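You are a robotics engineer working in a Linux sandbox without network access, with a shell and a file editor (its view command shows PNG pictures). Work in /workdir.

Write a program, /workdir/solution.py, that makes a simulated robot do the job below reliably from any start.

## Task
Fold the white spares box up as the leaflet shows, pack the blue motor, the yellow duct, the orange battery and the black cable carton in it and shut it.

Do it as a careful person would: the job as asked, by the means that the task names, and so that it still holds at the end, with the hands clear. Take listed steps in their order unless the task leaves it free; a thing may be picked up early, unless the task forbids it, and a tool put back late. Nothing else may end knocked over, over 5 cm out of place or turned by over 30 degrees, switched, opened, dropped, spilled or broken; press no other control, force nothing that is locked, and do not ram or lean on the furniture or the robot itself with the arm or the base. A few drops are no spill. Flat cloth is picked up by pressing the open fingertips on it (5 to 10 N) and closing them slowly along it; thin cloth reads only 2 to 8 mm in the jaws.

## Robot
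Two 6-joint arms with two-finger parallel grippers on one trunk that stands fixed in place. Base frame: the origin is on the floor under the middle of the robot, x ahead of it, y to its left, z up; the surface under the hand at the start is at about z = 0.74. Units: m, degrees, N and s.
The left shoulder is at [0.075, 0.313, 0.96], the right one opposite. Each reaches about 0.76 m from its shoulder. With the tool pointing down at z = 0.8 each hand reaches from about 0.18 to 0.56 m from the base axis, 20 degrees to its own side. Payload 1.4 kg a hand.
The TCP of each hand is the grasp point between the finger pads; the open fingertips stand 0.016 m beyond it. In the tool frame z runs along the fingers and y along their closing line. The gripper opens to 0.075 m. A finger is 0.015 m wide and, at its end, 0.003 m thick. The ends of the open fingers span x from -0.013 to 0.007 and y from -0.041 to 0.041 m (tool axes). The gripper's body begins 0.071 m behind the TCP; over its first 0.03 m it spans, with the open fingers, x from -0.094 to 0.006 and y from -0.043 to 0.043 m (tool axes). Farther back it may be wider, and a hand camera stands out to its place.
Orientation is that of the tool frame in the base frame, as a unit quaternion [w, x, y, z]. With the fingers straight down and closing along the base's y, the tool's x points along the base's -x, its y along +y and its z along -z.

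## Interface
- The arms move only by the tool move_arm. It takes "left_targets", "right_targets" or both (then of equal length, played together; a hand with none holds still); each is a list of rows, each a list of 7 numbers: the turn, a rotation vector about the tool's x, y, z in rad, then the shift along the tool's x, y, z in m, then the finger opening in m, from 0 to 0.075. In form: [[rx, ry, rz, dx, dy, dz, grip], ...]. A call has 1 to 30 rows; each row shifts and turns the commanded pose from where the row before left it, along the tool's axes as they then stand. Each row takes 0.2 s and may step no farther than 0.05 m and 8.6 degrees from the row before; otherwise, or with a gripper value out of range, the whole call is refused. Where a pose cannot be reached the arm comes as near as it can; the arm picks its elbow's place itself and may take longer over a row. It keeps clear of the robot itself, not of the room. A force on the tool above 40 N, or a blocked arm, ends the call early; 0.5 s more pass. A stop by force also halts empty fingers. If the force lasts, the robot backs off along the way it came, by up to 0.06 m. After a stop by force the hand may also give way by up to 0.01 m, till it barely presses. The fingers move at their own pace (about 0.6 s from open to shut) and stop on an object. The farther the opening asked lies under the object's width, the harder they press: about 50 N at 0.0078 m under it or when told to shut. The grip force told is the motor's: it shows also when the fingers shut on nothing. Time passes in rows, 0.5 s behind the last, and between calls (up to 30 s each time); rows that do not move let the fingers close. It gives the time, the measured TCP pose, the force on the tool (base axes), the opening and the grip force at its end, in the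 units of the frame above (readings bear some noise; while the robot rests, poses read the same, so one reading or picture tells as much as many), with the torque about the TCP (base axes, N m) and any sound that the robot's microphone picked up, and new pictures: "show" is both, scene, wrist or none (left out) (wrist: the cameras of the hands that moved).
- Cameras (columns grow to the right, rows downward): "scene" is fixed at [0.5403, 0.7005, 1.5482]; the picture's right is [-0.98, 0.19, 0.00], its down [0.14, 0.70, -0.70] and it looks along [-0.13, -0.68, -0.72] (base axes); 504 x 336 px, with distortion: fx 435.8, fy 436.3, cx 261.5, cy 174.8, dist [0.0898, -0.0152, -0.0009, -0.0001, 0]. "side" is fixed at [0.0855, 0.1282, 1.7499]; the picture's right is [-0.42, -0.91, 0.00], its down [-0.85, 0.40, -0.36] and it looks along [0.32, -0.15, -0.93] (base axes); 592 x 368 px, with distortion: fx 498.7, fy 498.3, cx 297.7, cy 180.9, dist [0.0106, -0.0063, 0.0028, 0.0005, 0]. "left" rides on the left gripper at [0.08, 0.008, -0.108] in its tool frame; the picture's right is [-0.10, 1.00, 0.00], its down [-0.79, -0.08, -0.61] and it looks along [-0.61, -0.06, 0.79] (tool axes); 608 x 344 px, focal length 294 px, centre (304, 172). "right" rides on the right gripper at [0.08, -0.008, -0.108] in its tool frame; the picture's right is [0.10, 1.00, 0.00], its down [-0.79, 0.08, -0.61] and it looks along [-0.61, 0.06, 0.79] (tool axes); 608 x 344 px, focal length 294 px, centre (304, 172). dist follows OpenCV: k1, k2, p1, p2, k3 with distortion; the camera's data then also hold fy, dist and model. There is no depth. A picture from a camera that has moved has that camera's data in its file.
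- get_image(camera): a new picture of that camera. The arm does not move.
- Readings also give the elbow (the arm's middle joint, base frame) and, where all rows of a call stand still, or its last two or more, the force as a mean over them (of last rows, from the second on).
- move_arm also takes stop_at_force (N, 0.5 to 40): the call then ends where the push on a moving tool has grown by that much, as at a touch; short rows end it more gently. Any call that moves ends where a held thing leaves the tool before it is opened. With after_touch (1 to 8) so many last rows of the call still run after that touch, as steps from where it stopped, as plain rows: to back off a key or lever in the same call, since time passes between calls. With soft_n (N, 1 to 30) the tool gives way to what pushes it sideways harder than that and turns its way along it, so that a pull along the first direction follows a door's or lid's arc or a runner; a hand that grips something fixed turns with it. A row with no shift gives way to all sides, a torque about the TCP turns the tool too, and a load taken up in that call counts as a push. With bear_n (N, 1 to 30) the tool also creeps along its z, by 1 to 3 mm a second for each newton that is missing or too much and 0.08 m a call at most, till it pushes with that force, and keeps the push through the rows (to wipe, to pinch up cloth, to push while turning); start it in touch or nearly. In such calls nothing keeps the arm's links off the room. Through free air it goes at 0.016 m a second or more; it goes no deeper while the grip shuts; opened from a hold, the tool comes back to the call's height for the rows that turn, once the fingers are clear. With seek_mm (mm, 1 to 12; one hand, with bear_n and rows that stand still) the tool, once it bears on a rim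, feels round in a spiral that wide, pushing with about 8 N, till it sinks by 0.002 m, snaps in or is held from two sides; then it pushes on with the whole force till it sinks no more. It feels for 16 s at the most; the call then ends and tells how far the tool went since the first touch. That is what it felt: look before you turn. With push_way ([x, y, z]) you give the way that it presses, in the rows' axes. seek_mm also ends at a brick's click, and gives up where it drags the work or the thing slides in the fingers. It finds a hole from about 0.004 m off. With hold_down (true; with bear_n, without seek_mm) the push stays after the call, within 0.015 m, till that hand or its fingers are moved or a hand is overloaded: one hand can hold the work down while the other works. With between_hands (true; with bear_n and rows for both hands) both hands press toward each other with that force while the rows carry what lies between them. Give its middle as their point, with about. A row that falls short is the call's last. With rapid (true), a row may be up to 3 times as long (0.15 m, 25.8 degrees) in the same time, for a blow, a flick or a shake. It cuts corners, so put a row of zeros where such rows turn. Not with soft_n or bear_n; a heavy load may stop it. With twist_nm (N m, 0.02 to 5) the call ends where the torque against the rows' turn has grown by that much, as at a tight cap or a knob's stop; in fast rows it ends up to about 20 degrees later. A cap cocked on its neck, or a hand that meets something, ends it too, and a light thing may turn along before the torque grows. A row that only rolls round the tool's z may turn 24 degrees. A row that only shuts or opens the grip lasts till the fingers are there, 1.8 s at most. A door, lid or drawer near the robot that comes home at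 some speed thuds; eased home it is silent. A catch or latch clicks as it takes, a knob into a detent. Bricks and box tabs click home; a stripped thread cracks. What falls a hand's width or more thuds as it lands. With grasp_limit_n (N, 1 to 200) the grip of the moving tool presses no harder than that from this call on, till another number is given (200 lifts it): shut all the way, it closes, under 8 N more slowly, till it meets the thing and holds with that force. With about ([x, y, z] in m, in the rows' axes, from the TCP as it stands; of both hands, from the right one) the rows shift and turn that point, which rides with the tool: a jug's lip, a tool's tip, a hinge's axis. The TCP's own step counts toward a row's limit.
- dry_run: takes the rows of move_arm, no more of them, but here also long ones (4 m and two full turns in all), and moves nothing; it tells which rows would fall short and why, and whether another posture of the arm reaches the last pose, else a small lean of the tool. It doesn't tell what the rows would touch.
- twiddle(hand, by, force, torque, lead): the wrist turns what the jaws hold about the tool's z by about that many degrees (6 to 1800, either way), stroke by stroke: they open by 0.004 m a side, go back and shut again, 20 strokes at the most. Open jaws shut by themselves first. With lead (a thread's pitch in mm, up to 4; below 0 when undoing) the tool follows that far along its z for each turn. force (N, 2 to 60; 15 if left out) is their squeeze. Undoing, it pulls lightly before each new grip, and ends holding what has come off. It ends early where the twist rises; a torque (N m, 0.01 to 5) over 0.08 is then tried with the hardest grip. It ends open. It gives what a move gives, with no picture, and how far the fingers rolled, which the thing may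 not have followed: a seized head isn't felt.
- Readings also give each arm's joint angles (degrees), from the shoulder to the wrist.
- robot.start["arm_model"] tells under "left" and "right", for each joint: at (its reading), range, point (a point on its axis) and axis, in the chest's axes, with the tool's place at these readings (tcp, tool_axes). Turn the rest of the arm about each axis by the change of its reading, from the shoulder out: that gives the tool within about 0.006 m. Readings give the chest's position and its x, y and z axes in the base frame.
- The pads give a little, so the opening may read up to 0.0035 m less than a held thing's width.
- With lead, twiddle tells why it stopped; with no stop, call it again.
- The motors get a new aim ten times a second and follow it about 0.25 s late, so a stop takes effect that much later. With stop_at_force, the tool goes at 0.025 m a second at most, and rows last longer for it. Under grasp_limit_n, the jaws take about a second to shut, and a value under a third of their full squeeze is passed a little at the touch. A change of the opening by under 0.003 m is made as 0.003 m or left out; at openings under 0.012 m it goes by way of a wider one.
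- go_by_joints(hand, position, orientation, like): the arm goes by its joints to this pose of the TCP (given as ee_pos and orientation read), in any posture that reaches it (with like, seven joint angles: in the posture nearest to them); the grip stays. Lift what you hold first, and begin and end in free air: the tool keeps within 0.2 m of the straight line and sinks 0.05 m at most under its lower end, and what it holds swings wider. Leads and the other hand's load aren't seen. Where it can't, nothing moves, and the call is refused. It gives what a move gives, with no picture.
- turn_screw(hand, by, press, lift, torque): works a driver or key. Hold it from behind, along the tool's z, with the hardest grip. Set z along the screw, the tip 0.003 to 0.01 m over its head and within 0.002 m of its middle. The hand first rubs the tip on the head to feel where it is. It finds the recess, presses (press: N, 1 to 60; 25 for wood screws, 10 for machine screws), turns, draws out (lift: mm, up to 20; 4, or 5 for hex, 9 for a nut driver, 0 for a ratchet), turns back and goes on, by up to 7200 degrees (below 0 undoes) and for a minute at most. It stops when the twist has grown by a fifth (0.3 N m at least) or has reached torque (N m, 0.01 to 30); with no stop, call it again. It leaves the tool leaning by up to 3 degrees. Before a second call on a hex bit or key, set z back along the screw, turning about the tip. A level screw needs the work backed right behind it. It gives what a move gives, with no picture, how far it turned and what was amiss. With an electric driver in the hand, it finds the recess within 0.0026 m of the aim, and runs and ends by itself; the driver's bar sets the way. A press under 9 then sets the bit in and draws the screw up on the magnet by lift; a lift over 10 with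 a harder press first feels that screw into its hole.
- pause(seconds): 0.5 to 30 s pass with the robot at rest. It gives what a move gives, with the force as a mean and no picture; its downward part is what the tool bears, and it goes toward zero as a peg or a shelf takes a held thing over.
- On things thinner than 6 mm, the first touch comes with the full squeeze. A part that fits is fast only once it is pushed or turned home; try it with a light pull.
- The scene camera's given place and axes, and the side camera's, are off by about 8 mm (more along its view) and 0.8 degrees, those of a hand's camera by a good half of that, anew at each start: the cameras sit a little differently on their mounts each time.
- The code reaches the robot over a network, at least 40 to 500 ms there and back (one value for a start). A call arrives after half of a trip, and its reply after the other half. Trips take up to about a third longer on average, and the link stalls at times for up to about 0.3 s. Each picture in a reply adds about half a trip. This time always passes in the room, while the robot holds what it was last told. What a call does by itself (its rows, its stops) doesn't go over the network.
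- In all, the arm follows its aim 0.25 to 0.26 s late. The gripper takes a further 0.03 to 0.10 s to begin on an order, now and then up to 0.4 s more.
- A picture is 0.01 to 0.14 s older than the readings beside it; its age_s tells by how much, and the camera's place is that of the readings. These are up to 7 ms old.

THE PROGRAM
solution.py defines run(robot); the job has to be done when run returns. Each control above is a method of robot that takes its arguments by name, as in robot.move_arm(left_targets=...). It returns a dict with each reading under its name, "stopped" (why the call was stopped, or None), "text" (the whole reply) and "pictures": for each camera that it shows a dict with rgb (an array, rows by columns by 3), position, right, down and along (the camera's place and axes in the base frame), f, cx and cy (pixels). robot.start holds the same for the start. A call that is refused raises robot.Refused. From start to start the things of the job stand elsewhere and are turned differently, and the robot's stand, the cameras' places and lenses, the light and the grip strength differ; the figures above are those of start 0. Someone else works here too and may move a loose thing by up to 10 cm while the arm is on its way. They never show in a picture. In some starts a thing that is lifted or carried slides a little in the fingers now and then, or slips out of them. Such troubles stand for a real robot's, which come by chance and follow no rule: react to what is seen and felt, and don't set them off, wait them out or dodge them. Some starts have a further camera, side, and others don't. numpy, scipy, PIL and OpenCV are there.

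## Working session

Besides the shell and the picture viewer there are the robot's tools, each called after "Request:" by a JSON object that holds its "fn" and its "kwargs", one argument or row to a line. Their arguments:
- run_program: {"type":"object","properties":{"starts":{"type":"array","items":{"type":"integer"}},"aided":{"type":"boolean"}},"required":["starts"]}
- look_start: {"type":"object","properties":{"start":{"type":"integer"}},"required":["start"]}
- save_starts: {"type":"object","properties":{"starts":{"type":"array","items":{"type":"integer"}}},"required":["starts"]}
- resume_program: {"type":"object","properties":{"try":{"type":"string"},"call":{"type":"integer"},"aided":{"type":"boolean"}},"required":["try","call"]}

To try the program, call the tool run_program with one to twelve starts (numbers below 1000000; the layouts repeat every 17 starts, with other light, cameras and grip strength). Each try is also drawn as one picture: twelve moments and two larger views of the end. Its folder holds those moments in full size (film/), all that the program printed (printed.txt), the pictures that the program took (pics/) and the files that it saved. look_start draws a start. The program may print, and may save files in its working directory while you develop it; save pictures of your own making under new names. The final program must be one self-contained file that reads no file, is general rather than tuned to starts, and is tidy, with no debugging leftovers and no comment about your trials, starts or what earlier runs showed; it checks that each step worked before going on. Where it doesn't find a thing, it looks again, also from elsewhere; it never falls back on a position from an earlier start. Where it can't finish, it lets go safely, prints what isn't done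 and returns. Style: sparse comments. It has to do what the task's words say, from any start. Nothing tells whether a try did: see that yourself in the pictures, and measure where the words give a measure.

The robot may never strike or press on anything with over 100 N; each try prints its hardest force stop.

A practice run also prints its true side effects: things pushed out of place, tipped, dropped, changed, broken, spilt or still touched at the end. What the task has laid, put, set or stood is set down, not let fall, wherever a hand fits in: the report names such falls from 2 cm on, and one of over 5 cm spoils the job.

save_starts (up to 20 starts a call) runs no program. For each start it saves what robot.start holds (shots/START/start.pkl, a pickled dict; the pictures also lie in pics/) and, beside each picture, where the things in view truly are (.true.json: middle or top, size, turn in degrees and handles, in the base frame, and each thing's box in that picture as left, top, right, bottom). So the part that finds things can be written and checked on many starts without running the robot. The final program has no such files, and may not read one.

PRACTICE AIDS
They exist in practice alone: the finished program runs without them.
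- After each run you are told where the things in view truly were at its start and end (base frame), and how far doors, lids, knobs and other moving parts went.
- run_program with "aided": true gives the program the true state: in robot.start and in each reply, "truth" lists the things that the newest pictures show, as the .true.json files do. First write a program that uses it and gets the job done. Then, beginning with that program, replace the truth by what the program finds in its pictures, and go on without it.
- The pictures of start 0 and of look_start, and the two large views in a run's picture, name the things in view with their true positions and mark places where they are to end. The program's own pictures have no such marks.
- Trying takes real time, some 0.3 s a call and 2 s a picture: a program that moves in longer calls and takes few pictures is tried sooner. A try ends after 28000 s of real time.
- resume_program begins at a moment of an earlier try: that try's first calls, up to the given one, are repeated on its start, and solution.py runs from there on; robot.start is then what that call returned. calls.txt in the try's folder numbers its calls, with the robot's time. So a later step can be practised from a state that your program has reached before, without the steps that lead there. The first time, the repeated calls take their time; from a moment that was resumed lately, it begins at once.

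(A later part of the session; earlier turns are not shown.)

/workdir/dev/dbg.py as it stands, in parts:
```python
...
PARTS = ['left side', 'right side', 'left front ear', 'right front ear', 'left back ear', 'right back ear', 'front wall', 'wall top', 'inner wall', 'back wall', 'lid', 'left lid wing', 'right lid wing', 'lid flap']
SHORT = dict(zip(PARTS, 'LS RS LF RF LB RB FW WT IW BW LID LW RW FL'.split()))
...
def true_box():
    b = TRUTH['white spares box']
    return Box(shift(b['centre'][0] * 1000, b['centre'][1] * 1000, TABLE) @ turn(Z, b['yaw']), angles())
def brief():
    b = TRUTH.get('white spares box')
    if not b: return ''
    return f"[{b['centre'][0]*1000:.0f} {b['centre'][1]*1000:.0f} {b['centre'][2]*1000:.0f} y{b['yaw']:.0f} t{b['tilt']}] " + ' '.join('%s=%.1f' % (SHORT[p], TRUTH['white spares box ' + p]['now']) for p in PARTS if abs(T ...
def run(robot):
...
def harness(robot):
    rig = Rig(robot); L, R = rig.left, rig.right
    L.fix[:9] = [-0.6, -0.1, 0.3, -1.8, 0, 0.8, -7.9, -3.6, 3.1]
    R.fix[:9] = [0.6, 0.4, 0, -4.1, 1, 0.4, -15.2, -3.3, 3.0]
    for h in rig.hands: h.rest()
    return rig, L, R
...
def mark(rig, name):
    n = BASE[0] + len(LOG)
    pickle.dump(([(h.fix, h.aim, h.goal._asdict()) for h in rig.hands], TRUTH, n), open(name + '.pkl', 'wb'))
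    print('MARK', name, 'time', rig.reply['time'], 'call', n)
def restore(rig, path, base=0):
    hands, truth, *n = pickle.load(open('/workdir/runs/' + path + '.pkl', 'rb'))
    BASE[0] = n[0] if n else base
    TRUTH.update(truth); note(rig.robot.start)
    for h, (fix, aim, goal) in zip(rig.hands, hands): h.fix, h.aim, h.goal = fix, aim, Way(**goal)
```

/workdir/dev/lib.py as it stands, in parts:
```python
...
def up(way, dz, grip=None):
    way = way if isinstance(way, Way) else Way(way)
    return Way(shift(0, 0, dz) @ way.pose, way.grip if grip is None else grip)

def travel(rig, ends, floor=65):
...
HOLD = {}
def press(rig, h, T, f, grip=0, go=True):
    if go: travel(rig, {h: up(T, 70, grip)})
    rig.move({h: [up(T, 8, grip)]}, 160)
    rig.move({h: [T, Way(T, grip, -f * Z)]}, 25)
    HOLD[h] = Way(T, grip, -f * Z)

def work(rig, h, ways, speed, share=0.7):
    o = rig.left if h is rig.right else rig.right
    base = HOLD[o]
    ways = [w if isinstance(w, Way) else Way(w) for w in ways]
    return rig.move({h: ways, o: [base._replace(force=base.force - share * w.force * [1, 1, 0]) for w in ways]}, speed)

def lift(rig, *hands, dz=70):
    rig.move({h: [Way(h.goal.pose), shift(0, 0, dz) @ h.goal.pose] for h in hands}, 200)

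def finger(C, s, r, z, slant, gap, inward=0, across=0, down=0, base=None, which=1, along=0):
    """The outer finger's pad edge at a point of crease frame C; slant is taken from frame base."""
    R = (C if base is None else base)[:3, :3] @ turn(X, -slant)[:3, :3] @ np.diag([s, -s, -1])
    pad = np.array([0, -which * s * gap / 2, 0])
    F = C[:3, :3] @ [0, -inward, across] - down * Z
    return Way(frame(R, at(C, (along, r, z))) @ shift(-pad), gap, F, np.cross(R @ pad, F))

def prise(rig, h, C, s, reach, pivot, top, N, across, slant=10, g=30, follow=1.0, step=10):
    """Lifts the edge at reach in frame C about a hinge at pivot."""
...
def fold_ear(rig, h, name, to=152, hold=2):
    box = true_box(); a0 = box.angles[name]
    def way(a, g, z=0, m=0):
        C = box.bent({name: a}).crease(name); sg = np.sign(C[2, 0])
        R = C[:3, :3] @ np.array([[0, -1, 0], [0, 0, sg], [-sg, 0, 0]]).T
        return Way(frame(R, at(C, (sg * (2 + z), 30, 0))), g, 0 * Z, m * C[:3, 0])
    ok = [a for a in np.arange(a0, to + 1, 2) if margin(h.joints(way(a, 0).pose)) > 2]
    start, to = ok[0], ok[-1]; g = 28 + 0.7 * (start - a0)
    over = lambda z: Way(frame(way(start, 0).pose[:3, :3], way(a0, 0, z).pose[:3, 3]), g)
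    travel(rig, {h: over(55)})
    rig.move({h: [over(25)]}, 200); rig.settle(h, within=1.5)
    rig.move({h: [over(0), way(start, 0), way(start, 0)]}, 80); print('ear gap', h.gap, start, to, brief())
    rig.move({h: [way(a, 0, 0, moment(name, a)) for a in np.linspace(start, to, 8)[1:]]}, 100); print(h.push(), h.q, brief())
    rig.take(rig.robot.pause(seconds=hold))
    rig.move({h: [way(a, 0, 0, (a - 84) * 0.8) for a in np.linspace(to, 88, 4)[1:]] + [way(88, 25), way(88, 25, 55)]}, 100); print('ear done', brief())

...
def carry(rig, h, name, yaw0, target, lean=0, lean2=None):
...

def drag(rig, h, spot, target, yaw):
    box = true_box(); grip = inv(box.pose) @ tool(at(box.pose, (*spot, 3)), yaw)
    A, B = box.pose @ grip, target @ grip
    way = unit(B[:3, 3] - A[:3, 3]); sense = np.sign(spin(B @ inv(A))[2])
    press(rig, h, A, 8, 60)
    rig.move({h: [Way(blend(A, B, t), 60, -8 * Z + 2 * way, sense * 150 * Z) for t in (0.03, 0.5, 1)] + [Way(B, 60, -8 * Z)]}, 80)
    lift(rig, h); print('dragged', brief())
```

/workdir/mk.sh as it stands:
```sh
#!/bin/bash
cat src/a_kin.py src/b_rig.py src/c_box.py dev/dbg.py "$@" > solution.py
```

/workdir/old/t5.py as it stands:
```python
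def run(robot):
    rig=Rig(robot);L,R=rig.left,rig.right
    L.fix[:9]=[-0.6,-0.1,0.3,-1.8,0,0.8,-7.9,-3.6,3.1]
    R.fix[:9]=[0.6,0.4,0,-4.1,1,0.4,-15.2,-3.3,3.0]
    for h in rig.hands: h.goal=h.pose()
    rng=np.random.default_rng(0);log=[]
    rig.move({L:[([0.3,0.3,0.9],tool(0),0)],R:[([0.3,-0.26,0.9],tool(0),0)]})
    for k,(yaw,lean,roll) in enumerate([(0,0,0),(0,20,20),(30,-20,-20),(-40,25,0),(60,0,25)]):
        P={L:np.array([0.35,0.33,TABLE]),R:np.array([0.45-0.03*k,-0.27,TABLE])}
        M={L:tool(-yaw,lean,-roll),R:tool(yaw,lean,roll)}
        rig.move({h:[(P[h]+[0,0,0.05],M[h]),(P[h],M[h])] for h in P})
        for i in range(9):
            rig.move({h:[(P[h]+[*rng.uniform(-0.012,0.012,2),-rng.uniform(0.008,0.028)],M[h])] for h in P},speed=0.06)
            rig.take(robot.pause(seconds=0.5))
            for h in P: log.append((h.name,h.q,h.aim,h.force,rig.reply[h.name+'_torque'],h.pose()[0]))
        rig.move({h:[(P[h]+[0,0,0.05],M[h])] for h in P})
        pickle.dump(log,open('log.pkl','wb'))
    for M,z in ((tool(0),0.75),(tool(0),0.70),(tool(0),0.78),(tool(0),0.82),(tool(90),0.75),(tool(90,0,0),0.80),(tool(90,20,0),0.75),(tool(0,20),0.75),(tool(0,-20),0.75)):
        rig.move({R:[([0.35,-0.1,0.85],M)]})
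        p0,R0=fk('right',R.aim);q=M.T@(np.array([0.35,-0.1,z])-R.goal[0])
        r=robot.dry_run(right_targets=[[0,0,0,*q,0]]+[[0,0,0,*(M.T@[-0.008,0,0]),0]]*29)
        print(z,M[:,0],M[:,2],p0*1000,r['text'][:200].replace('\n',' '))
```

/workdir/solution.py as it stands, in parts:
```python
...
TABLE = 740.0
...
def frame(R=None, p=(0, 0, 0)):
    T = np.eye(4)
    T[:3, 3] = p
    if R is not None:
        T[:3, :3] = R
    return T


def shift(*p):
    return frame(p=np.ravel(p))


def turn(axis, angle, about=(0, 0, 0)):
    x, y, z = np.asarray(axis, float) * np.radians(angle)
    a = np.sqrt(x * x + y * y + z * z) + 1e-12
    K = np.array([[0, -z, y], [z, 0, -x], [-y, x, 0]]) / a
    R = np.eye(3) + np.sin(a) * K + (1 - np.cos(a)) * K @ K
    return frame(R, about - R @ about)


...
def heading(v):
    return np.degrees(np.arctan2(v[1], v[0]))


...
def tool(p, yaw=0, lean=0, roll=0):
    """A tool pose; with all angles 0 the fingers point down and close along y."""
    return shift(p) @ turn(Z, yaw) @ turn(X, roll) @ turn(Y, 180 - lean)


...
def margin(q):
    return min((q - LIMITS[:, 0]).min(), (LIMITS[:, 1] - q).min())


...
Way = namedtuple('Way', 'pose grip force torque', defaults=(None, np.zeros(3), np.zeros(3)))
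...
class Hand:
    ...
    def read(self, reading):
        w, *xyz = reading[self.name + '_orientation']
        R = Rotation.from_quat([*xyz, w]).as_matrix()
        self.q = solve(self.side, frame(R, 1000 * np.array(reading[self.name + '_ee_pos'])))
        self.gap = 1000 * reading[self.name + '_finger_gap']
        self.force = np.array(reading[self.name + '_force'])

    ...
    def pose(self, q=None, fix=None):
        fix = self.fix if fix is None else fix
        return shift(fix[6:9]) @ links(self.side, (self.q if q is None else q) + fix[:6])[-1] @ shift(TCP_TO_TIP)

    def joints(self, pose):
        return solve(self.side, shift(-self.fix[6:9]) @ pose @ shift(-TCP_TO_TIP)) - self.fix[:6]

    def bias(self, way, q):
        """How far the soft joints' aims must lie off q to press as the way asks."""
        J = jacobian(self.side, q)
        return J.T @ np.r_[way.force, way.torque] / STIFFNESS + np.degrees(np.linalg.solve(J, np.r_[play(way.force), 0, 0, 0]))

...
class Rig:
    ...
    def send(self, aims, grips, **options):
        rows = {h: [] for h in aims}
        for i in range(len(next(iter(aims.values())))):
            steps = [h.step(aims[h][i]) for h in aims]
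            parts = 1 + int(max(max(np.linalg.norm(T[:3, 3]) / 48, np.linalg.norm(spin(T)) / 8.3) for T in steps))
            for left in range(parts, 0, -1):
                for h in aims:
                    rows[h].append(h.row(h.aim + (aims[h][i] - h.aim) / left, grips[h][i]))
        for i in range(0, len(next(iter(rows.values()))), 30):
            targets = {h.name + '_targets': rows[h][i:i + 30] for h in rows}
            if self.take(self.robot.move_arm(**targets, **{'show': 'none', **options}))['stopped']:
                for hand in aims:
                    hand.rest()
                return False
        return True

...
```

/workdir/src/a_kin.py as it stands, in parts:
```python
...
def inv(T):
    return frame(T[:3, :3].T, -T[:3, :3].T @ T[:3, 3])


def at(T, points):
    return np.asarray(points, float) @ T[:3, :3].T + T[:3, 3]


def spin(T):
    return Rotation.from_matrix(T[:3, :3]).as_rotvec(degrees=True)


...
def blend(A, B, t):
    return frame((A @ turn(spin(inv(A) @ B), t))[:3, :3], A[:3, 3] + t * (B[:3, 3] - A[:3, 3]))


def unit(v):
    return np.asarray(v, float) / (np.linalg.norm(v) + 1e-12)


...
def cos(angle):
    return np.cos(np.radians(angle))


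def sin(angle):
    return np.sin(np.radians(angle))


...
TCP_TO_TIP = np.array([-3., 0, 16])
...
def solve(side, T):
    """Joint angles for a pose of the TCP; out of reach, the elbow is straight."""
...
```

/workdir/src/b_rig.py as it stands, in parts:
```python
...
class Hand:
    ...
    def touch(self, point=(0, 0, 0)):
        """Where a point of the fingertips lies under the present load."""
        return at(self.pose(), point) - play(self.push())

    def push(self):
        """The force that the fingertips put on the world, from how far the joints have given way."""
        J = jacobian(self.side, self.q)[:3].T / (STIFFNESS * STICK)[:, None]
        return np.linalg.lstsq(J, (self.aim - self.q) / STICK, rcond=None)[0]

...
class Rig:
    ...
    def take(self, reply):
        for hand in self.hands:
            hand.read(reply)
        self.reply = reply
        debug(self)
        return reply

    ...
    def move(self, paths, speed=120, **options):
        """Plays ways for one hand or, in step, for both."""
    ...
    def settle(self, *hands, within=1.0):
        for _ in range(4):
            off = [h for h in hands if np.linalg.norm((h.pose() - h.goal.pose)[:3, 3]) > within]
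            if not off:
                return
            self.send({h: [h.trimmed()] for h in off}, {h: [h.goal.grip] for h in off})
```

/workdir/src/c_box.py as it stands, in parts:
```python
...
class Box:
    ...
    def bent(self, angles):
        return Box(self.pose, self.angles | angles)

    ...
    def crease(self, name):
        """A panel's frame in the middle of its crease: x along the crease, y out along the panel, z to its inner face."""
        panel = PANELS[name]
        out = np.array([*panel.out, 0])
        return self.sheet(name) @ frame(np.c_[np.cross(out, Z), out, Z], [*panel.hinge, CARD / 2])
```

Request:
{"fn": "resume_program", "kwargs": {
  "try": "024_start13",
  "call": 67,
  "aided": true
}}

```text
start 13: the program crashed; ended at 166 s after 27 calls; force stops 0; side effects: kit box is still touched; picture: runs/025_start13/film.png
truly, at the start (base frame, m): white spares box middle [0.365, 0.034, 0.741], turned -98.0 degrees; blue motor middle [0.445, 0.357, 0.754], turned -2.0 degrees; white spares box inside top [0.367, 0.034, 0.743], turned -98.0 degrees; yellow duct middle [0.388, 0.245, 0.753], turned -75.0 degrees; orange battery middle [0.396, -0.182, 0.75], turned -99.0 degrees; black cable carton middle [0.605, -0.148, 0.749], turned 174.0 degrees; white spares box right side middle [0.347, -0.087, 0.741], turned to 0.0 degrees (shut 90.0, open 0.0); white spares box right front ear middle [0.267, -0.075, 0.741], turned to -0.0 degrees (shut 90.0, open 0.0); white spares box left front ear middle [0.302, 0.166, 0.741], turned to -0.0 degrees (shut 90.0, open 0.0); white spares box left side middle [0.383, 0.155, 0.741], turned to 0.0 degrees (shut 90.0, open 0.0); white spares box right back ear middle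 [0.426, -0.098, 0.741], turned to 0.0 degrees (shut 90.0, open 0.0); white spares box front wall middle [0.286, 0.045, 0.741], turned to -0.0 degrees (shut 90.0, open 0.0); white spares box left back ear middle [0.461, 0.143, 0.741], turned to 0.0 degrees (shut 90.0, open 0.0); white spares box wall top middle [0.263, 0.049, 0.741], turned to -0.0 degrees (shut 90.0, open 0.0); white spares box inner wall middle [0.239, 0.052, 0.741], turned to -0.0 degrees (shut 90.0, open 0.0); white spares box back wall middle [0.444, 0.022, 0.741], turned to -0.0 degrees (shut 90.0, open 0.0)
truly, at the end (base frame, m): white spares box middle [0.365, 0.033, 0.741], turned -98.0 degrees; blue motor middle [0.445, 0.357, 0.754], turned -2.0 degrees; white spares box inside top [0.367, 0.033, 0.743], turned -98.0 degrees; yellow duct middle [0.388, 0.245, 0.753], turned -75.0 degrees; orange battery middle [0.396, -0.182, 0.75], turned -99.0 degrees; black cable carton middle [0.605, -0.148, 0.749], turned 174.0 degrees; white spares box right side middle [0.351, -0.07, 0.762], turned to 83.4 degrees (shut 90.0, open 0.0); white spares box right front ear middle [0.297, -0.037, 0.765], turned to 85.7 degrees (shut 90.0, open 0.0); white spares box right back ear middle [0.411, -0.055, 0.764], turned to 85.5 degrees (shut 90.0, open 0.0); white spares box left side middle [0.38, 0.136, 0.762], turned to 83.8 degrees (shut 90.0, open 0.0); white spares box front wall middle [0.286, 0.044, 0.742], turned to 0.2 degrees (shut 90.0, open 0.0); white spares box back wall middle [0.444, 0.022, 0.741], turned to 0.1 degrees (shut 90.0, open 0.0); white spares box wall top middle [0.263, 0.048, 0.742], turned to -0.0 degrees (shut 90.0, open 0.0); white spares box left front ear middle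 [0.3, 0.152, 0.761], turned to -10.6 degrees (shut 90.0, open 0.0); white spares box left back ear middle [0.458, 0.129, 0.761], turned to -10.6 degrees (shut 90.0, open 0.0); white spares box inner wall middle [0.24, 0.051, 0.742], turned to -0.0 degrees (shut 90.0, open 0.0)
truly, parts that move: white spares box right side turns from 90 (shut) to 0 (open) degrees: 0 at the start, 0 to 145.4 on the way, 83.4 at the end; white spares box right front ear turns from 90 (shut) to 0 (open) degrees: -0 at the start, -25.8 to 152.4 on the way, 85.7 at the end; white spares box left front ear turns from 90 (shut) to 0 (open) degrees: -0 at the start, -27.9 to 0.3 on the way, -10.6 at the end; white spares box left side turns from 90 (shut) to 0 (open) degrees: 0 at the start, 0 to 146.2 on the way, 83.8 at the end; white spares box right back ear turns from 90 (shut) to 0 (open) degrees: 0 at the start, -25.8 to 152.1 on the way, 85.5 at the end; white spares box front wall turns from 90 (shut) to 0 (open) degrees: -0 at the start, -0 to 1 on the way, 0.2 at the end; white spares box left back ear turns from 90 (shut) to 0 (open) degrees: 0 at the start, -27.9 to 0.5 on the way, -10.6 at the end; white spares box wall top turns from 90 (shut) to 0 (open) degrees: -0 at the start, -0 to -0 on the way, -0 at the end
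ear gap 2.0 4.300000000000001 152.3 [365 33 741 y-98 t0] LS=83.8 RS=83.4 LF=-10.6 RF=4.7 LB=-10.6 RB=-9.6 LW=1.3 RW=1.5
[ 0.4 -0.1  2.1] [ 37.2  38.7 100.7  39.6  83.8  17.9] [365 33 741 y-98 t0] LS=83.8 RS=83.3 LF=-10.6 RF=152.3 LB=-10.6 RB=-9.6 LW=1.3 RW=1.5
ear done [365 33 741 y-98 t0] LS=83.8 RS=83.3 LF=-10.6 RF=85.8 LB=-10.6 RB=-9.6 LW=1.3 RW=1.5
ear gap 2.2 -9.6 152.4 [365 33 741 y-98 t0] LS=83.8 RS=83.0 LF=-10.6 RF=85.8 LB=-10.6 RB=-10.2 LW=1.3 RW=1.3
[ 0.2 -0.2  0.8] [  38.8   37.   103.4   38.3   84.5 -105.1] [365 33 741 y-98 t0] LS=83.8 RS=84.0 LF=-10.6 RF=85.7 LB=-10.6 RB=152.0 LW=1.3 RW=1.3
ear done [365 33 741 y-98 t0] LS=83.8 RS=83.4 LF=-10.6 RF=85.7 LB=-10.6 RB=85.5 LW=1.3 RW=1.3
Traceback (most recent call last):
  File "solution.py", line 353, in run
    main(robot)
    ~~~~^^^^^^^
  File "solution.py", line 511, in main
    fold_ear(rig,h,w+' front ear'); fold_ear(rig,h,w+' back ear')
    ~~~~~~~~^^^^^^^^^^^^^^^^^^^^^^
  File "solution.py", line 473, in fold_ear
    travel(rig, {h: over(55)})
    ~~~~~~^^^^^^^^^^^^^^^^^^^^
  File "solution.py", line 386, in travel
    if margin(q1) < 0.2: raise Trouble(f'{h.name} cannot reach {end.pose[:3,3]} {q1}')
                         ^^^^^^^^^^^^^^^^^^^^^^^^^^^^^^^^^^^^^^^^^^^^^^^^^^^^^^^^^^^^^
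<run_path>.Trouble: left cannot reach [296.4 159.1 818. ] [  33.5    5.5  134.6   38.9   84.4 -120.3]
```

```bash
cd /workdir && python - <<'EOF'
s=open('dev/lib.py').read()
s=s.replace('''    ok = [a for a in np.arange(a0, to + 1, 2) if margin(h.joints(way(a, 0).pose)) > 2]
    start, to = ok[0], ok[-1]; g = 28 + 0.7 * (start - a0)
    over = lambda z: Way(frame(way(start, 0).pose[:3, :3], way(a0, 0, z).pose[:3, 3]), g)
''','''    above = lambda a, z: frame(way(a, 0).pose[:3, :3], way(a0, 0, z).pose[:3, 3])
    start = next(a for a in np.arange(a0, 60, 2) if margin(h.joints(above(a, 55))) > 2)
    to = next(a for a in np.arange(to, 100, -2) if margin(h.joints(way(a, 0).pose)) > 2)
    g = 28 + 0.7 * (start - a0)
    over = lambda z: Way(above(start, z), g)
''')
open('dev/lib.py','w').write(s)
EOF
cat > dev/fake.py <<'EOF'
"""Kinematic stand-in: catches reach errors and exceptions. usage: fake.py [start]"""
import sys, pickle, os, io, contextlib, numpy as np
from scipy.spatial.transform import Rotation as Ro
os.makedirs('/tmp/fake', exist_ok=True); os.chdir('/tmp/fake')
ns = {}; exec(open('/workdir/solution.py').read(), ns)
class Fake:
    class Refused(Exception): pass
    def __init__(s, n):
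        s.start = pickle.load(open(f'/workdir/shots/{n}/start.pkl', 'rb')); s.t = 0; s.r = dict(s.start); s.r['truth'] = None; s.start = dict(s.r)
    def reply(s):
        rig = s.rig
        for h in rig.hands:
            q = h.aim - (h.bias(h.goal, h.aim) if False else 0)
            T = ns['links'](h.side, q)[-1]; x, y, z, w = Ro.from_matrix(T[:3, :3]).as_quat()
            s.r[h.name + '_ee_pos'] = T[:3, 3] / 1000; s.r[h.name + '_orientation'] = [w, x, y, z]
        return dict(s.r, time=round(s.t, 1), stopped=None, text='')
    def move_arm(s, **k):
        n = len(k.get('left_targets') or k.get('right_targets')); s.t += 0.2 * n + 0.8
        for side in ('left', 'right'):
            if k.get(side + '_targets'): s.r[side + '_finger_gap'] = k[side + '_targets'][-1][6]
        return s.reply()
    def pause(s, seconds): s.t += seconds + 0.3; return s.reply()
f = Fake(int(sys.argv[1]) if len(sys.argv) > 1 else 13)
init = ns['Rig'].__init__
def hook(self, robot): init(self, robot); f.rig = self
ns['Rig'].__init__ = hook
ns['Hand'].bias = lambda s, w, q: 0
ns['STICK'][:] = 1e-3
ns['FAKE'] = True
out = io.StringIO()
try:
    with contextlib.redirect_stdout(out): ns['run'](f)
    print('fake ok, time', round(f.t))
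except Exception:
    import traceback; print(out.getvalue()[-300:]); print(traceback.format_exc()[-900:])
EOF
cat >> dev/dbg.py <<'EOF'
FAKE = False
def pretend(**a):
    if FAKE:
        for p in PARTS:
            if SHORT[p] in a: TRUTH['white spares box ' + p] = dict(now=a[SHORT[p]])
        if 'pose' in a:
            T = a['pose']; TRUTH['white spares box'] = dict(centre=T[:3, 3] / 1000, yaw=heading(T[:3, 0]), tilt=0)
EOF
cat > dev/e4.py <<'EOF'
def main(robot):
    rig,L,R=harness(robot); restore(rig,'024_start13/b',67)
    for h,o,sg,w in ((R,L,1,'right'),(L,R,-1,'left')):
        box=true_box()
        travel(rig,{h:up(box.pose@tool((110*sg,0,0),90),110)})
        press(rig,o,box.pose@tool((-65*sg,0,3),90,0,-20*sg),18)
        fold_ear(rig,h,w+' front ear'); fold_ear(rig,h,w+' back ear')
        lift(rig,o)
    mark(rig,'b')
    travel(rig,{R:tool((380,-200,830),0)})
    carry(rig,L,'yellow duct',0,shift(320,340,TABLE))
    carry(rig,R,'orange battery',81,shift(330,-255,TABLE)@turn(Z,0))
    mark(rig,'c')
    drag(rig,L,(0,0),shift(400,-20,TABLE),-90)
    mark(rig,'d')
EOF
./mk.sh dev/lib.py dev/e4.py; python dev/fake.py
```

```text
fake ok, time 155
```

Request:
{"fn": "resume_program", "kwargs": {
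  "try": "024_start13",
  "call": 67,
  "aided": true
}}

```text
start 13: the program ran to its end; ended at 275 s after 81 calls; force stops 0; side effects: none; picture: runs/026_start13/film.png
truly, at the start (base frame, m): white spares box middle [0.365, 0.034, 0.741], turned -98.0 degrees; blue motor middle [0.445, 0.357, 0.754], turned -2.0 degrees; white spares box inside top [0.367, 0.034, 0.743], turned -98.0 degrees; yellow duct middle [0.388, 0.245, 0.753], turned -75.0 degrees; orange battery middle [0.396, -0.182, 0.75], turned -99.0 degrees; black cable carton middle [0.605, -0.148, 0.749], turned 174.0 degrees; white spares box right side middle [0.347, -0.087, 0.741], turned to 0.0 degrees (shut 90.0, open 0.0); white spares box right front ear middle [0.267, -0.075, 0.741], turned to -0.0 degrees (shut 90.0, open 0.0); white spares box left front ear middle [0.302, 0.166, 0.741], turned to -0.0 degrees (shut 90.0, open 0.0); white spares box left side middle [0.383, 0.155, 0.741], turned to 0.0 degrees (shut 90.0, open 0.0); white spares box right back ear middle [0.426, -0.098, 0.741], turned to 0.0 degrees (shut 90.0, open 0.0); white spares box front wall middle [0.286, 0.045, 0.741], turned to -0.0 degrees (shut 90.0, open 0.0); white spares box left back ear middle [0.461, 0.143, 0.741], turned to 0.0 degrees (shut 90.0, open 0.0); white spares box wall top middle [0.263, 0.049, 0.741], turned to -0.0 degrees (shut 90.0, open 0.0); white spares box inner wall middle [0.239, 0.052, 0.741], turned to -0.0 degrees (shut 90.0, open 0.0); white spares box back wall middle [0.444, 0.022, 0.741], turned to -0.0 degrees (shut 90.0, open 0.0)
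truly, at the end (base frame, m): white spares box middle [0.393, -0.001, 0.741], turned -95.0 degrees; blue motor middle [0.445, 0.357, 0.754], turned -2.0 degrees; white spares box inside top [0.395, -0.001, 0.743], turned -95.0 degrees; yellow duct middle [0.319, 0.341, 0.753], turned -75.0 degrees; orange battery middle [0.329, -0.253, 0.75], turned 179.0 degrees; black cable carton middle [0.609, -0.15, 0.749], turned 173.0 degrees; white spares box right back ear middle [0.444, -0.086, 0.764], turned to 85.1 degrees (shut 90.0, open 0.0); white spares box right front ear middle [0.329, -0.074, 0.765], turned to 85.2 degrees (shut 90.0, open 0.0); white spares box right side middle [0.384, -0.105, 0.762], turned to 83.3 degrees (shut 90.0, open 0.0); white spares box back wall middle [0.473, -0.008, 0.742], turned to 0.0 degrees (shut 90.0, open 0.0); white spares box front wall middle [0.314, 0.006, 0.742], turned to 0.2 degrees (shut 90.0, open 0.0); white spares box left front ear middle [0.342, 0.083, 0.765], turned to 84.1 degrees (shut 90.0, open 0.0); white spares box left back ear middle [0.461, 0.075, 0.765], turned to 76.3 degrees (shut 90.0, open 0.0); white spares box wall top middle [0.29, 0.008, 0.742], turned to -0.0 degrees (shut 90.0, open 0.0); white spares box left side middle [0.402, 0.103, 0.762], turned to 82.5 degrees (shut 90.0, open 0.0); white spares box inner wall middle [0.266, 0.01, 0.742], turned to -0.0 degrees (shut 90.0, open 0.0)
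truly, parts that move: white spares box right side turns from 90 (shut) to 0 (open) degrees: 0 at the start, 0 to 84.2 on the way, 83.3 at the end; white spares box right front ear turns from 90 (shut) to 0 (open) degrees: -0 at the start, -9.7 to 152.2 on the way, 85.2 at the end; white spares box left front ear turns from 90 (shut) to 0 (open) degrees: -0 at the start, -10.6 to 150.6 on the way, 84.1 at the end; white spares box left side turns from 90 (shut) to 0 (open) degrees: 0 at the start, 0 to 83.9 on the way, 82.5 at the end; white spares box right back ear turns from 90 (shut) to 0 (open) degrees: 0 at the start, -10.3 to 152.2 on the way, 85.1 at the end; white spares box front wall turns from 90 (shut) to 0 (open) degrees: -0 at the start, -0 to 0.2 on the way, 0.2 at the end; white spares box left back ear turns from 90 (shut) to 0 (open) degrees: 0 at the start, -10.6 to 137.2 on the way, 76.3 at the end; white spares box wall top turns from 90 (shut) to 0 (open) degrees: -0 at the start, -0 to -0 on the way, -0 at the end
ear gap 2.0 6.300000000000001 152 [365 33 741 y-98 t0] LS=83.8 RS=83.5 LF=-10.6 RF=6.4 LB=-10.6 RB=-9.6 LW=1.3 RW=1.5
[0.4 0.3 1.9] [ 37.5  39.1 100.1  40.2  84.3  18. ] [365 33 741 y-98 t0] LS=83.8 RS=84.2 LF=-10.6 RF=152.1 LB=-10.6 RB=-9.6 LW=1.3 RW=1.5
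ear done [365 33 741 y-98 t0] LS=83.8 RS=83.5 LF=-10.6 RF=85.6 LB=-10.6 RB=-9.6 LW=1.3 RW=1.5
ear gap 2.0 -9.6 152 [365 33 741 y-98 t0] LS=83.8 RS=83.2 LF=-10.6 RF=85.6 LB=-10.6 RB=-10.3 LW=1.3 RW=1.3
[ 0.4 -0.   0.6] [  38.9   37.4  102.8   39.    84.7 -105. ] [365 33 741 y-98 t0] LS=83.8 RS=83.9 LF=-10.6 RF=85.5 LB=-10.6 RB=152.1 LW=1.3 RW=1.3
ear done [365 33 741 y-98 t0] LS=83.8 RS=83.3 LF=-10.6 RF=85.5 LB=-10.6 RB=85.5 LW=1.3 RW=1.3
ear gap 2.0 41.4 152 [366 33 741 y-99 t0] LS=82.7 RS=83.3 LF=41.4 RF=85.5 LB=-10.6 RB=85.5 LW=1.3 RW=1.3
[-0.   0.1  1. ] [ 28.2  36.  105.8  38.1  83.6  -9.2] [365 34 741 y-98 t0] LS=82.4 RS=83.3 LF=150.5 RF=85.5 LB=-10.6 RB=85.5 LW=1.3 RW=1.3
ear done [365 34 741 y-98 t0] LS=82.4 RS=83.3 LF=84.6 RF=85.5 LB=-10.6 RB=85.5 LW=1.3 RW=1.3
ear gap 2.0 -10.6 136 [365 35 741 y-98 t0] LS=81.4 RS=83.3 LF=84.6 RF=85.5 LB=-9.6 RB=85.5 LW=1.2 RW=1.3
[-0.3 -0.2  1.7] [  29.9   35.6  106.    37.2   83.5 -115.1] [365 35 741 y-98 t0] LS=82.7 RS=83.3 LF=84.6 RF=85.5 LB=137.1 RB=85.5 LW=1.2 RW=1.3
ear done [365 35 741 y-98 t0] LS=82.5 RS=83.3 LF=84.6 RF=85.5 LB=76.8 RB=85.5 LW=1.2 RW=1.3
MARK b time 216.6 call 115
yellow duct gap 49.0
placed [0.319, 0.341, 0.753] -75.0
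orange battery gap 19.099999999999998
placed [0.329, -0.253, 0.75] 179.0
MARK c time 261.9 call 143
dragged [393 -1 741 y-95 t0] LS=82.5 RS=83.3 LF=84.1 RF=85.2 LB=76.3 RB=85.1 LW=1.2 RW=1.3
MARK d time 274.9 call 148
```

```bash
cd /workdir && python - <<'EOF'
s=open('dev/lib.py').read()
a=s.index('def drag')
s=s[:a]+'''def drag(rig, h, spot, target, yaw, N=6):
    box = true_box(); grip = inv(box.pose) @ tool(at(box.pose, (*spot, 3)), yaw)
    A, B = box.pose @ grip, target @ grip
    press(rig, h, A, N, 60)
    way = unit(B[:3, 3] - A[:3, 3]); sense = np.sign(spin(B @ inv(A))[2])
    rig.move({h: [Way(blend(A, B, t), 60, -N * Z + 1.5 * way, sense * 150 * Z) for t in (0.05, 0.5, 1)]}, 120)
    for i in range(3):
        off = (B[:3, 3] - h.pose()[:3, 3]) * [1, 1, 0]; da = spin(B @ inv(h.pose()))[2]
        print('  off', off, round(da, 1), brief())
        if np.linalg.norm(off) < 4 and abs(da) < 1.5: break
        g = h.goal
        rig.move({h: [g._replace(force=g.force + 0.15 * off, torque=g.torque + 150 * da * Z)]}, 60)
    T = h.pose()
    rig.move({h: [Way(T, 60, -3 * Z), up(T, 70)]}, 160); print('dragged', brief())

def roll_front(rig, h, holder):
    box = true_box().bent({'front wall': 0, 'wall top': 0, 'inner wall': 0}); s = 1
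    C = box.crease('front wall'); T = box.pose @ tool((0, 15, 3), 0, 0, -35)
    travel(rig, {h: up(finger(C, s, 95, 0, 10, 30), 70), holder: up(T, 70, 0)})
    press(rig, holder, T, 24, go=False)
    prise(rig, h, C, s, 86.8, 0, 24, 5.5, 2.5, step=6)
    mark(rig, 'prised')

def roll_on(rig, h, holder):
    box = true_box().bent({'front wall': 0, 'wall top': 0, 'inner wall': 0}); s = 1
    C = box.crease('front wall'); HOLD[holder] = holder.goal
    def f(wall, curl, r, slant, gap, across=0, shove=0, back=3, z=-1.5):
        D = box.bent({'front wall': wall, 'wall top': curl / 2, 'inner wall': curl / 2}).crease('inner wall')
        R = C[:3, :3] @ turn(X, -slant)[:3, :3] @ np.diag([s, -s, -1])
        tip = np.array([0, s * (gap / 2 + back), 0])
        F = across * D[:3, 2] - shove * C[:3, 1]
        return Way(frame(R, at(D, (0, r, z))) @ shift(-tip), gap, F, np.cross(R @ tip, F))
    rig.move({h: [f(0, 0, 50, 35, 0, z=8)]}, 80); rig.settle(h, within=1.5)
    rig.move({h: [f(0, 0, 50, 35, 0, z=2), f(0, 0, 48, 35, 0, -4, z=1.5), f(0, 0, 30, 35, 0, -2, 2, z=1.5)]}, 25)
    print('scoop', at(inv(C), h.touch()), brief())
    keys = [(15, 5, 30, 35, 0, 2.5), (35, 10, 30, 35, 0, 3), (60, 12, 30, 32, 30, 3.3), (80, 14, 30, 30, 40, 3.5), (90, 20, 30, 28, 44, 5), (90, 50, 30, 28, 44, 7),
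            (90, 80, 30, 25, 42, 7.5, 1, 1.5), (90, 105, 30, 12, 38, 7, 5, 0), (90, 130, 30, 0, 31, 6, 9, 0), (90, 155, 30, 0, 21, 3, 8, 0), (90, 180, 30, 0, 10, 0, 6, 0), (90, 180, 30, 0, 0, 0, 6, 5)]
    for k in keys:
        work(rig, h, [f(*k)], 60); print(k[:2], at(inv(box.pose), h.touch()), round(h.gap, 1), h.push(), brief())
    rig.take(rig.robot.pause(seconds=1)); print(round(h.gap, 1), brief())
    end = f(90, 180, 30, 0, 10, 0, 0, 0)
    work(rig, h, [end._replace(grip=22), up(end, 80, 22)], 120)
    lift(rig, holder); print('rolled', brief())
'''
open('dev/lib.py','w').write(s)
EOF
cat > dev/e4.py <<'EOF'
def main(robot):
    rig,L,R=harness(robot); restore(rig,'026_start13/d')
    T=shift(400,-10,TABLE)
    drag(rig,L,(0,0),T,-95); pretend(pose=T)
    mark(rig,'e')
    roll_front(rig,R,L)
    roll_on(rig,R,L)
    mark(rig,'f')
EOF
./mk.sh dev/lib.py dev/e4.py; python dev/fake.py
```

```text
fake ok, time 54
```

Request:
{"fn": "resume_program", "kwargs": {
  "try": "026_start13",
  "call": 148,
  "aided": true
}}

```text
start 13: the program crashed; ended at 289 s after 6 calls; force stops 0; side effects: none; picture: runs/027_start13/film.png
truly, at the start (base frame, m): white spares box middle [0.365, 0.034, 0.741], turned -98.0 degrees; blue motor middle [0.445, 0.357, 0.754], turned -2.0 degrees; white spares box inside top [0.367, 0.034, 0.743], turned -98.0 degrees; yellow duct middle [0.388, 0.245, 0.753], turned -75.0 degrees; orange battery middle [0.396, -0.182, 0.75], turned -99.0 degrees; black cable carton middle [0.605, -0.148, 0.749], turned 174.0 degrees; white spares box right side middle [0.347, -0.087, 0.741], turned to 0.0 degrees (shut 90.0, open 0.0); white spares box right front ear middle [0.267, -0.075, 0.741], turned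 to -0.0 degrees (shut 90.0, open 0.0); white spares box left front ear middle [0.302, 0.166, 0.741], turned to -0.0 degrees (shut 90.0, open 0.0); white spares box left side middle [0.383, 0.155, 0.741], turned to 0.0 degrees (shut 90.0, open 0.0); white spares box right back ear middle [0.426, -0.098, 0.741], turned to 0.0 degrees (shut 90.0, open 0.0); white spares box front wall middle [0.286, 0.045, 0.741], turned to -0.0 degrees (shut 90.0, open 0.0); white spares box left back ear middle [0.461, 0.143, 0.741], turned to 0.0 degrees (shut 90.0, open 0.0); white spares box wall top middle [0.263, 0.049, 0.741], turned to -0.0 degrees (shut 90.0, open 0.0); white spares box inner wall middle [0.239, 0.052, 0.741], turned to -0.0 degrees (shut 90.0, open 0.0); white spares box back wall middle [0.444, 0.022, 0.741], turned to -0.0 degrees (shut 90.0, open 0.0)
truly, at the end (base frame, m): white spares box middle [0.419, -0.027, 0.741], turned -93.0 degrees; blue motor middle [0.445, 0.357, 0.754], turned -2.0 degrees; white spares box inside top [0.42, -0.027, 0.743], turned -93.0 degrees; yellow duct middle [0.319, 0.341, 0.753], turned -75.0 degrees; orange battery middle [0.329, -0.253, 0.75], turned 179.0 degrees; black cable carton middle [0.641, -0.167, 0.749], turned 171.0 degrees; white spares box left front ear middle [0.364, 0.055, 0.765], turned to 84.0 degrees (shut 90.0, open 0.0); white spares box front wall middle [0.339, -0.023, 0.742], turned to 0.2 degrees (shut 90.0, open 0.0); white spares box left side middle [0.424, 0.077, 0.762], turned to 82.5 degrees (shut 90.0, open 0.0); white spares box wall top middle [0.315, -0.022, 0.742], turned to -0.0 degrees (shut 90.0, open 0.0); white spares box right front ear middle [0.357, -0.102, 0.765],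 turned to 85.1 degrees (shut 90.0, open 0.0); white spares box left back ear middle [0.484, 0.052, 0.765], turned to 76.2 degrees (shut 90.0, open 0.0); white spares box inner wall middle [0.292, -0.021, 0.742], turned to -0.0 degrees (shut 90.0, open 0.0); white spares box back wall middle [0.498, -0.03, 0.742], turned to 0.0 degrees (shut 90.0, open 0.0); white spares box right side middle [0.414, -0.131, 0.762], turned to 83.3 degrees (shut 90.0, open 0.0); white spares box right back ear middle [0.473, -0.11, 0.764], turned to 85.0 degrees (shut 90.0, open 0.0)
truly, parts that move: white spares box right side turns from 90 (shut) to 0 (open) degrees: 0 at the start, 0 to 84.2 on the way, 83.3 at the end; white spares box right front ear turns from 90 (shut) to 0 (open) degrees: -0 at the start, -9.7 to 152.2 on the way, 85.1 at the end; white spares box left front ear turns from 90 (shut) to 0 (open) degrees: -0 at the start, -10.6 to 150.6 on the way, 84 at the end; white spares box left side turns from 90 (shut) to 0 (open) degrees: 0 at the start, 0 to 83.9 on the way, 82.5 at the end; white spares box right back ear turns from 90 (shut) to 0 (open) degrees: 0 at the start, -10.3 to 152.2 on the way, 85 at the end; white spares box front wall turns from 90 (shut) to 0 (open) degrees: -0 at the start, -0 to 0.2 on the way, 0.2 at the end; white spares box left back ear turns from 90 (shut) to 0 (open) degrees: 0 at the start, -10.6 to 137.2 on the way, 76.2 at the end; white spares box wall top turns from 90 (shut) to 0 (open) degrees: -0 at the start, -0 to -0 on the way, -0 at the end
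  off [15.6 -5.9 -0. ] 0.1 [408 -21 741 y-93 t0] LS=82.5 RS=83.3 LF=84.1 RF=85.1 LB=76.3 RB=85.1 LW=1.2 RW=1.3
  off [ 0.9  1.7 -0. ] -0.9 [419 -27 741 y-93 t0] LS=82.5 RS=83.3 LF=84.0 RF=85.1 LB=76.2 RB=85.0 LW=1.2 RW=1.3
dragged [419 -27 741 y-93 t0] LS=82.5 RS=83.3 LF=84.0 RF=85.1 LB=76.2 RB=85.0 LW=1.2 RW=1.3
MARK e time 288.8 call 154
Traceback (most recent call last):
  File "solution.py", line 353, in run
    main(robot)
    ~~~~^^^^^^^
  File "solution.py", line 555, in main
    roll_front(rig,R,L)
    ~~~~~~~~~~^^^^^^^^^
  File "solution.py", line 525, in roll_front
    travel(rig, {h: up(finger(C, s, 95, 0, 10, 30), 70), holder: up(T, 70, 0)})
    ~~~~~~^^^^^^^^^^^^^^^^^^^^^^^^^^^^^^^^^^^^^^^^^^^^^^^^^^^^^^^^^^^^^^^^^^^^^
  File "solution.py", line 393, in travel
    if margin(q1) < 0.2: raise Trouble(f'{h.name} cannot reach {end.pose[:3,3]} {q1}')
                         ^^^^^^^^^^^^^^^^^^^^^^^^^^^^^^^^^^^^^^^^^^^^^^^^^^^^^^^^^^^^^
<run_path>.Trouble: right cannot reach [279.8 -19.7 814.1] [ 49.9  18.  120.8  38.9  97.  142.7]
```

```bash
cd /workdir && cat runs/027_start13/printed.txt | sed -E 's/(LF|RF|LB|RB|LW|RW)=[-0-9.]+ ?//g' | head -24
```

```text
  off [15.6 -5.9 -0. ] 0.1 [408 -21 741 y-93 t0] LS=82.5 RS=83.3 
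  off [ 0.9  1.7 -0. ] -0.9 [419 -27 741 y-93 t0] LS=82.5 RS=83.3 
dragged [419 -27 741 y-93 t0] LS=82.5 RS=83.3 
MARK e time 288.8 call 154
Traceback (most recent call last):
  File "solution.py", line 353, in run
    main(robot)
    ~~~~^^^^^^^
  File "solution.py", line 555, in main
    roll_front(rig,R,L)
    ~~~~~~~~~~^^^^^^^^^
  File "solution.py", line 525, in roll_front
    travel(rig, {h: up(finger(C, s, 95, 0, 10, 30), 70), holder: up(T, 70, 0)})
    ~~~~~~^^^^^^^^^^^^^^^^^^^^^^^^^^^^^^^^^^^^^^^^^^^^^^^^^^^^^^^^^^^^^^^^^^^^^
  File "solution.py", line 393, in travel
    if margin(q1) < 0.2: raise Trouble(f'{h.name} cannot reach {end.pose[:3,3]} {q1}')
                         ^^^^^^^^^^^^^^^^^^^^^^^^^^^^^^^^^^^^^^^^^^^^^^^^^^^^^^^^^^^^^
<run_path>.Trouble: right cannot reach [279.8 -19.7 814.1] [ 49.9  18.  120.8  38.9  97.  142.7]
```

```bash
cd /workdir && cat >> dev/lib.py <<'EOF'

def swing(rig, h, name, along, s, target):
    box = true_box(); C = box.crease(name)
    A = frame(C[:3, :3] @ np.diag([1, 1, 1]) @ np.array([[s, 0, 0], [0, 0, -1], [0, s, 0]]), at(C, (along, 22, 0)))
    B = target @ inv(box.pose) @ A
    travel(rig, {h: up(A, 60, 30)})
    rig.move({h: [up(A, 30)]}, 200); rig.settle(h, within=1.5)
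    rig.move({h: [A, Way(A, 0), Way(A, 0)]}, 100); print('gap', h.gap)
    rig.move({h: [blend(A, B, t) for t in (0.25, 0.5, 0.75, 1)]}, 120); rig.settle(h, within=1.5)
    rig.move({h: [Way(B, 25), up(B, 60, 25)]}, 160); print('swung', brief())
EOF
cat > dev/e4.py <<'EOF'
def main(robot):
    rig,L,R=harness(robot); restore(rig,'026_start13/d')
    T=shift(385,-10,TABLE)
    travel(rig,{L:tool((380,200,830),0)})
    swing(rig,R,'right side',30,1,T); pretend(pose=T)
    mark(rig,'e')
    roll_front(rig,R,L)
    roll_on(rig,R,L)
    mark(rig,'f')
EOF
sed -i 's/def brief():/def brief(skip="LF RF LB RB LW RW".split()):/; s/for p in PARTS if abs(TRUTH/for p in PARTS if SHORT[p] not in skip and abs(TRUTH/' dev/dbg.py
./mk.sh dev/lib.py dev/e4.py; python dev/fake.py
```

```text
gap 0.0

Traceback (most recent call last):
  File "/workdir/dev/fake.py", line 32, in <module>
    with contextlib.redirect_stdout(out): ns['run'](f)
                                          ~~~~~~~~~^^^
  File "<string>", line 353, in run
  File "<string>", line 564, in main
  File "<string>", line 558, in swing
  File "<string>", line 259, in move
  File "<string>", line 192, in lead
Trouble: the right hand cannot reach [464. -52. 763.] [ 32.  84.  14.  91.  84. -41.]
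```

```bash
cd /workdir && cat >> dev/lib.py <<'EOF'

def swing(rig, target):
    box = true_box(); move = target @ inv(box.pose); options = []
    for h in rig.hands:
        for name in ('left side', 'right side'):
            for s in (1, -1):
                for lean in (0, 12, 24):
                    C = box.crease(name)
                    A = frame(C[:3, :3] @ np.array([[s, 0, 0], [0, 0, -1], [0, s, 0]]), at(C, (0, 22, 0))) @ turn(Y, -lean)
                    options.append((min(margin(h.joints(shift(0, 0, z) @ T)) for T in (A, move @ A) for z in (0, 60)) - 0.1 * lean, len(options), h, A, name, s, lean))
    score, _, h, A, *rest = max(options); print(score, h.name, rest)
    B = move @ A
    travel(rig, {h: up(A, 60, 30)})
    rig.move({h: [up(A, 30)]}, 200); rig.settle(h, within=1.5)
    rig.move({h: [A, Way(A, 0), Way(A, 0)]}, 100); print('gap', h.gap)
    rig.move({h: [blend(box.pose, target, t) @ inv(box.pose) @ A for t in (0.25, 0.5, 0.75, 1)]}, 120); rig.settle(h, within=1.5)
    rig.move({h: [Way(B, 25), up(B, 60, 25)]}, 160); print('swung', brief())
EOF
sed -i "s/swing(rig,R,'right side',30,1,T)/swing(rig,T)/; s/tool((380,200,830),0)/tool((330,300,850),0)/" dev/e4.py
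./mk.sh dev/lib.py dev/e4.py; python dev/fake.py
```

```text
-5.4392148882087605 right ['right side', 1, 12]
gap 0.0

Traceback (most recent call last):
  File "/workdir/dev/fake.py", line 32, in <module>
    with contextlib.redirect_stdout(out): ns['run'](f)
                                          ~~~~~~~~~^^^
  File "<string>", line 353, in run
  File "<string>", line 581, in main
  File "<string>", line 575, in swing
  File "<string>", line 259, in move
  File "<string>", line 192, in lead
Trouble: the right hand cannot reach [487. -20. 763.] [ 31.  83.  14.  85.  75. -52.]
```

```bash
cd /workdir && cat > dev/q.py <<'EOF'
exec(open('/workdir/src/a_kin.py').read()); exec(open('/workdir/src/b_rig.py').read()); exec(open('/workdir/src/c_box.py').read())
np.set_printoptions(precision=0, suppress=True, linewidth=200)
def Q(side, T): return solve(side, T @ shift(-TCP_TO_TIP))
EOF
python - <<'EOF'
exec(open('/workdir/dev/q.py').read())
for p,yaw in (((393,100),-5),((284,-10),90)):
  for lean in (0,12,24,36):
    for z in (763,823): print(p,yaw,lean,z,Q(-1,tool((*p,z),yaw,lean)))
EOF
```

```text
(393, 100) -5 0 763 [47. 84. 14. 83. 90. 52.]
(393, 100) -5 0 823 [47. 77. 14. 89. 90. 52.]
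(393, 100) -5 12 763 [ 50.  67.  45.  60. 100.  54.]
(393, 100) -5 12 823 [ 50.  66.  34.  73. 100.  54.]
(393, 100) -5 24 763 [ 54.  58.  64.  45. 110.  56.]
(393, 100) -5 24 823 [ 54.  54.  58.  55. 110.  56.]
(393, 100) -5 36 763 [ 57.  54.  77.  31. 121.  57.]
(393, 100) -5 36 823 [ 57.  48.  72.  41. 121.  57.]
(284, -10) 90 0 763 [ 56.  40.  98.  42.  90. -34.]
(284, -10) 90 0 823 [ 56.  34.  93.  53.  90. -34.]
(284, -10) 90 12 763 [ 53.  32. 111.  27.  83. -37.]
(284, -10) 90 12 823 [ 53.  25. 106.  39.  83. -37.]
(284, -10) 90 24 763 [ 49.  26. 123.  12.  74. -39.]
(284, -10) 90 24 823 [ 49.  18. 118.  26.  74. -39.]
(284, -10) 90 36 763 [ 44.  24. 133.  -3.  65. -40.]
(284, -10) 90 36 823 [ 44.  13. 129.  11.  65. -40.]
```

```bash
cd /workdir && sed -i 's/    score, _, h, A, \*rest = max(options)/    if FAKE: print([(round(o[0]), o[2].name[0], o[4][0], *o[5:]) for o in options if o[0] > -30], true_box().pose[:3,3])\n&/' dev/lib.py && ./mk.sh dev/lib.py dev/e4.py; sed -i 's/out.getvalue()\[-300:\]/out.getvalue()[-600:]/' dev/fake.py; python dev/fake.py | head -3
```

```text
[(-23, 'l', 'l', -1, 0), (-8, 'l', 'r', 1, 0), (-16, 'l', 'r', 1, 12), (-23, 'l', 'r', 1, 24), (-12, 'l', 'r', -1, 0), (-17, 'l', 'r', -1, 12), (-25, 'l', 'r', -1, 24), (-21, 'r', 'l', 1, 0), (-28, 'r', 'l', 1, 12), (-10, 'r', 'l', -1, 0), (-5, 'r', 'l', -1, 12), (-7, 'r', 'l', -1, 24), (-9, 'r', 'r', 1, 0), (-5, 'r', 'r', 1, 12), (-7, 'r', 'r', 1, 24), (-26, 'r', 'r', -1, 0)] [393.  -1. 740.]
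-5.4392148882087605 right ['right side', 1, 12]
gap 0.0
```

```bash
cd /workdir && python - <<'EOF'
exec(open('/workdir/dev/q.py').read())
box=Box(shift(393,-1,740)@turn(Z,-95),{'left side':82.5})
C=box.crease('left side'); s=-1
for lean in (0,12,24,36):
  A = frame(C[:3, :3] @ np.array([[s, 0, 0], [0, 0, -1], [0, s, 0]]), at(C, (0, 22, 0))) @ turn(Y, -lean)
  print(A[:3,3],A[:3,0]*100,A[:3,2]*100,[Q(-1,shift(15,3,z)@T) for T in (A,shift(385,-10,740)@inv(box.pose)@A) for z in (0,60)])
EOF
```

```text
[402. 103. 763.] [-100.    9.    0.] [ -1. -13. -99.] [array([47., 84., 14., 88., 95., 52.]), array([47., 78., 14., 94., 95., 52.]), array([ 58.,  39., 101.,  36.,  96., -33.]), array([ 58.,  32.,  96.,  48.,  96., -33.])]
[402. 103. 763.] [-98.   6. -21.] [ 20. -15. -97.] [array([ 50.,  83.,  14.,  82., 104.,  54.]), array([ 50.,  77.,  14.,  88., 104.,  54.]), array([ 54.,  31., 114.,  21.,  89., -36.]), array([ 54.,  23., 109.,  33.,  89., -36.])]
[402. 103. 763.] [-91.   3. -40.] [ 39. -15. -91.] [array([ 53.,  78.,  24.,  71., 114.,  55.]), array([ 53.,  77.,  14.,  82., 114.,  55.]), array([ 50.,  25., 126.,   6.,  80., -39.]), array([ 50.,  16., 121.,  19.,  80., -39.])]
[402. 103. 763.] [-81.  -1. -58.] [ 58. -16. -80.] [array([ 57.,  65.,  54.,  48., 125.,  55.]), array([ 57.,  61.,  47.,  59., 125.,  55.]), array([ 46.,  23., 136., -11.,  70., -41.]), array([ 46.,  12., 132.,   5.,  70., -41.])]
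```

```bash
cd /workdir && cat >> dev/lib.py <<'EOF'

def poke(h, p, tilt=22):
    """A shut fingertip at p, the hand tilted toward its own side and shoulder."""
    away = heading(p[:2] - [60, 300 * h.side])
    to = -h.side * 65
    return shift(p) @ turn(np.array([sin(to), -cos(to), 0]), tilt) @ tool((0, 0, 0), away * 0.3)

def shove(rig, target, spots, N=5):
    box = true_box(); ts = np.linspace(0, 1, 7)
    path = {h: [at(blend(box.pose, target, t), (*spots[h], 4)) for t in ts] for h in rig.hands}
    travel(rig, {h: up(poke(h, path[h][0]), 70, 0) for h in rig.hands})
    rig.move({h: [up(poke(h, path[h][0]), 8)] for h in rig.hands}, 160)
    rig.move({h: [poke(h, path[h][0]), Way(poke(h, path[h][0]), 0, -N * Z)] for h in rig.hands}, 30)
    grip = {h: at(inv(box.pose), h.touch()) for h in rig.hands}
    path = {h: [at(blend(box.pose, target, t), (*grip[h][:2], 4)) for t in ts] for h in rig.hands}
    rig.move({h: [Way(poke(h, b), 0, -N * Z + 0.4 * N * unit(b - a)) for a, b in zip(path[h], path[h][1:])] for h in rig.hands}, 100)
    for i in range(3):
        off = {h: (path[h][-1] - h.touch()) * [1, 1, 0] for h in rig.hands}
        print('  off', *off.values(), brief())
        if max(np.linalg.norm(o) for o in off.values()) < 4: break
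        rig.move({h: [h.goal._replace(force=h.goal.force + 0.15 * off[h])] for h in rig.hands}, 60)
    rig.move({h: [Way(poke(h, h.touch()), 0, -3 * Z), up(poke(h, h.touch()), 70)] for h in rig.hands}, 160); print('shoved', brief())
EOF
cat > dev/e4.py <<'EOF'
def main(robot):
    rig,L,R=harness(robot); restore(rig,'026_start13/d')
    T=shift(385,-10,TABLE)
    shove(rig,T,{L:(-30,120),R:(25,-85)}); pretend(pose=T)
    mark(rig,'e')
    roll_front(rig,R,L)
    roll_on(rig,R,L)
    mark(rig,'f')
EOF
./mk.sh dev/lib.py dev/e4.py; python dev/fake.py
```

```text
fake ok, time 51
```

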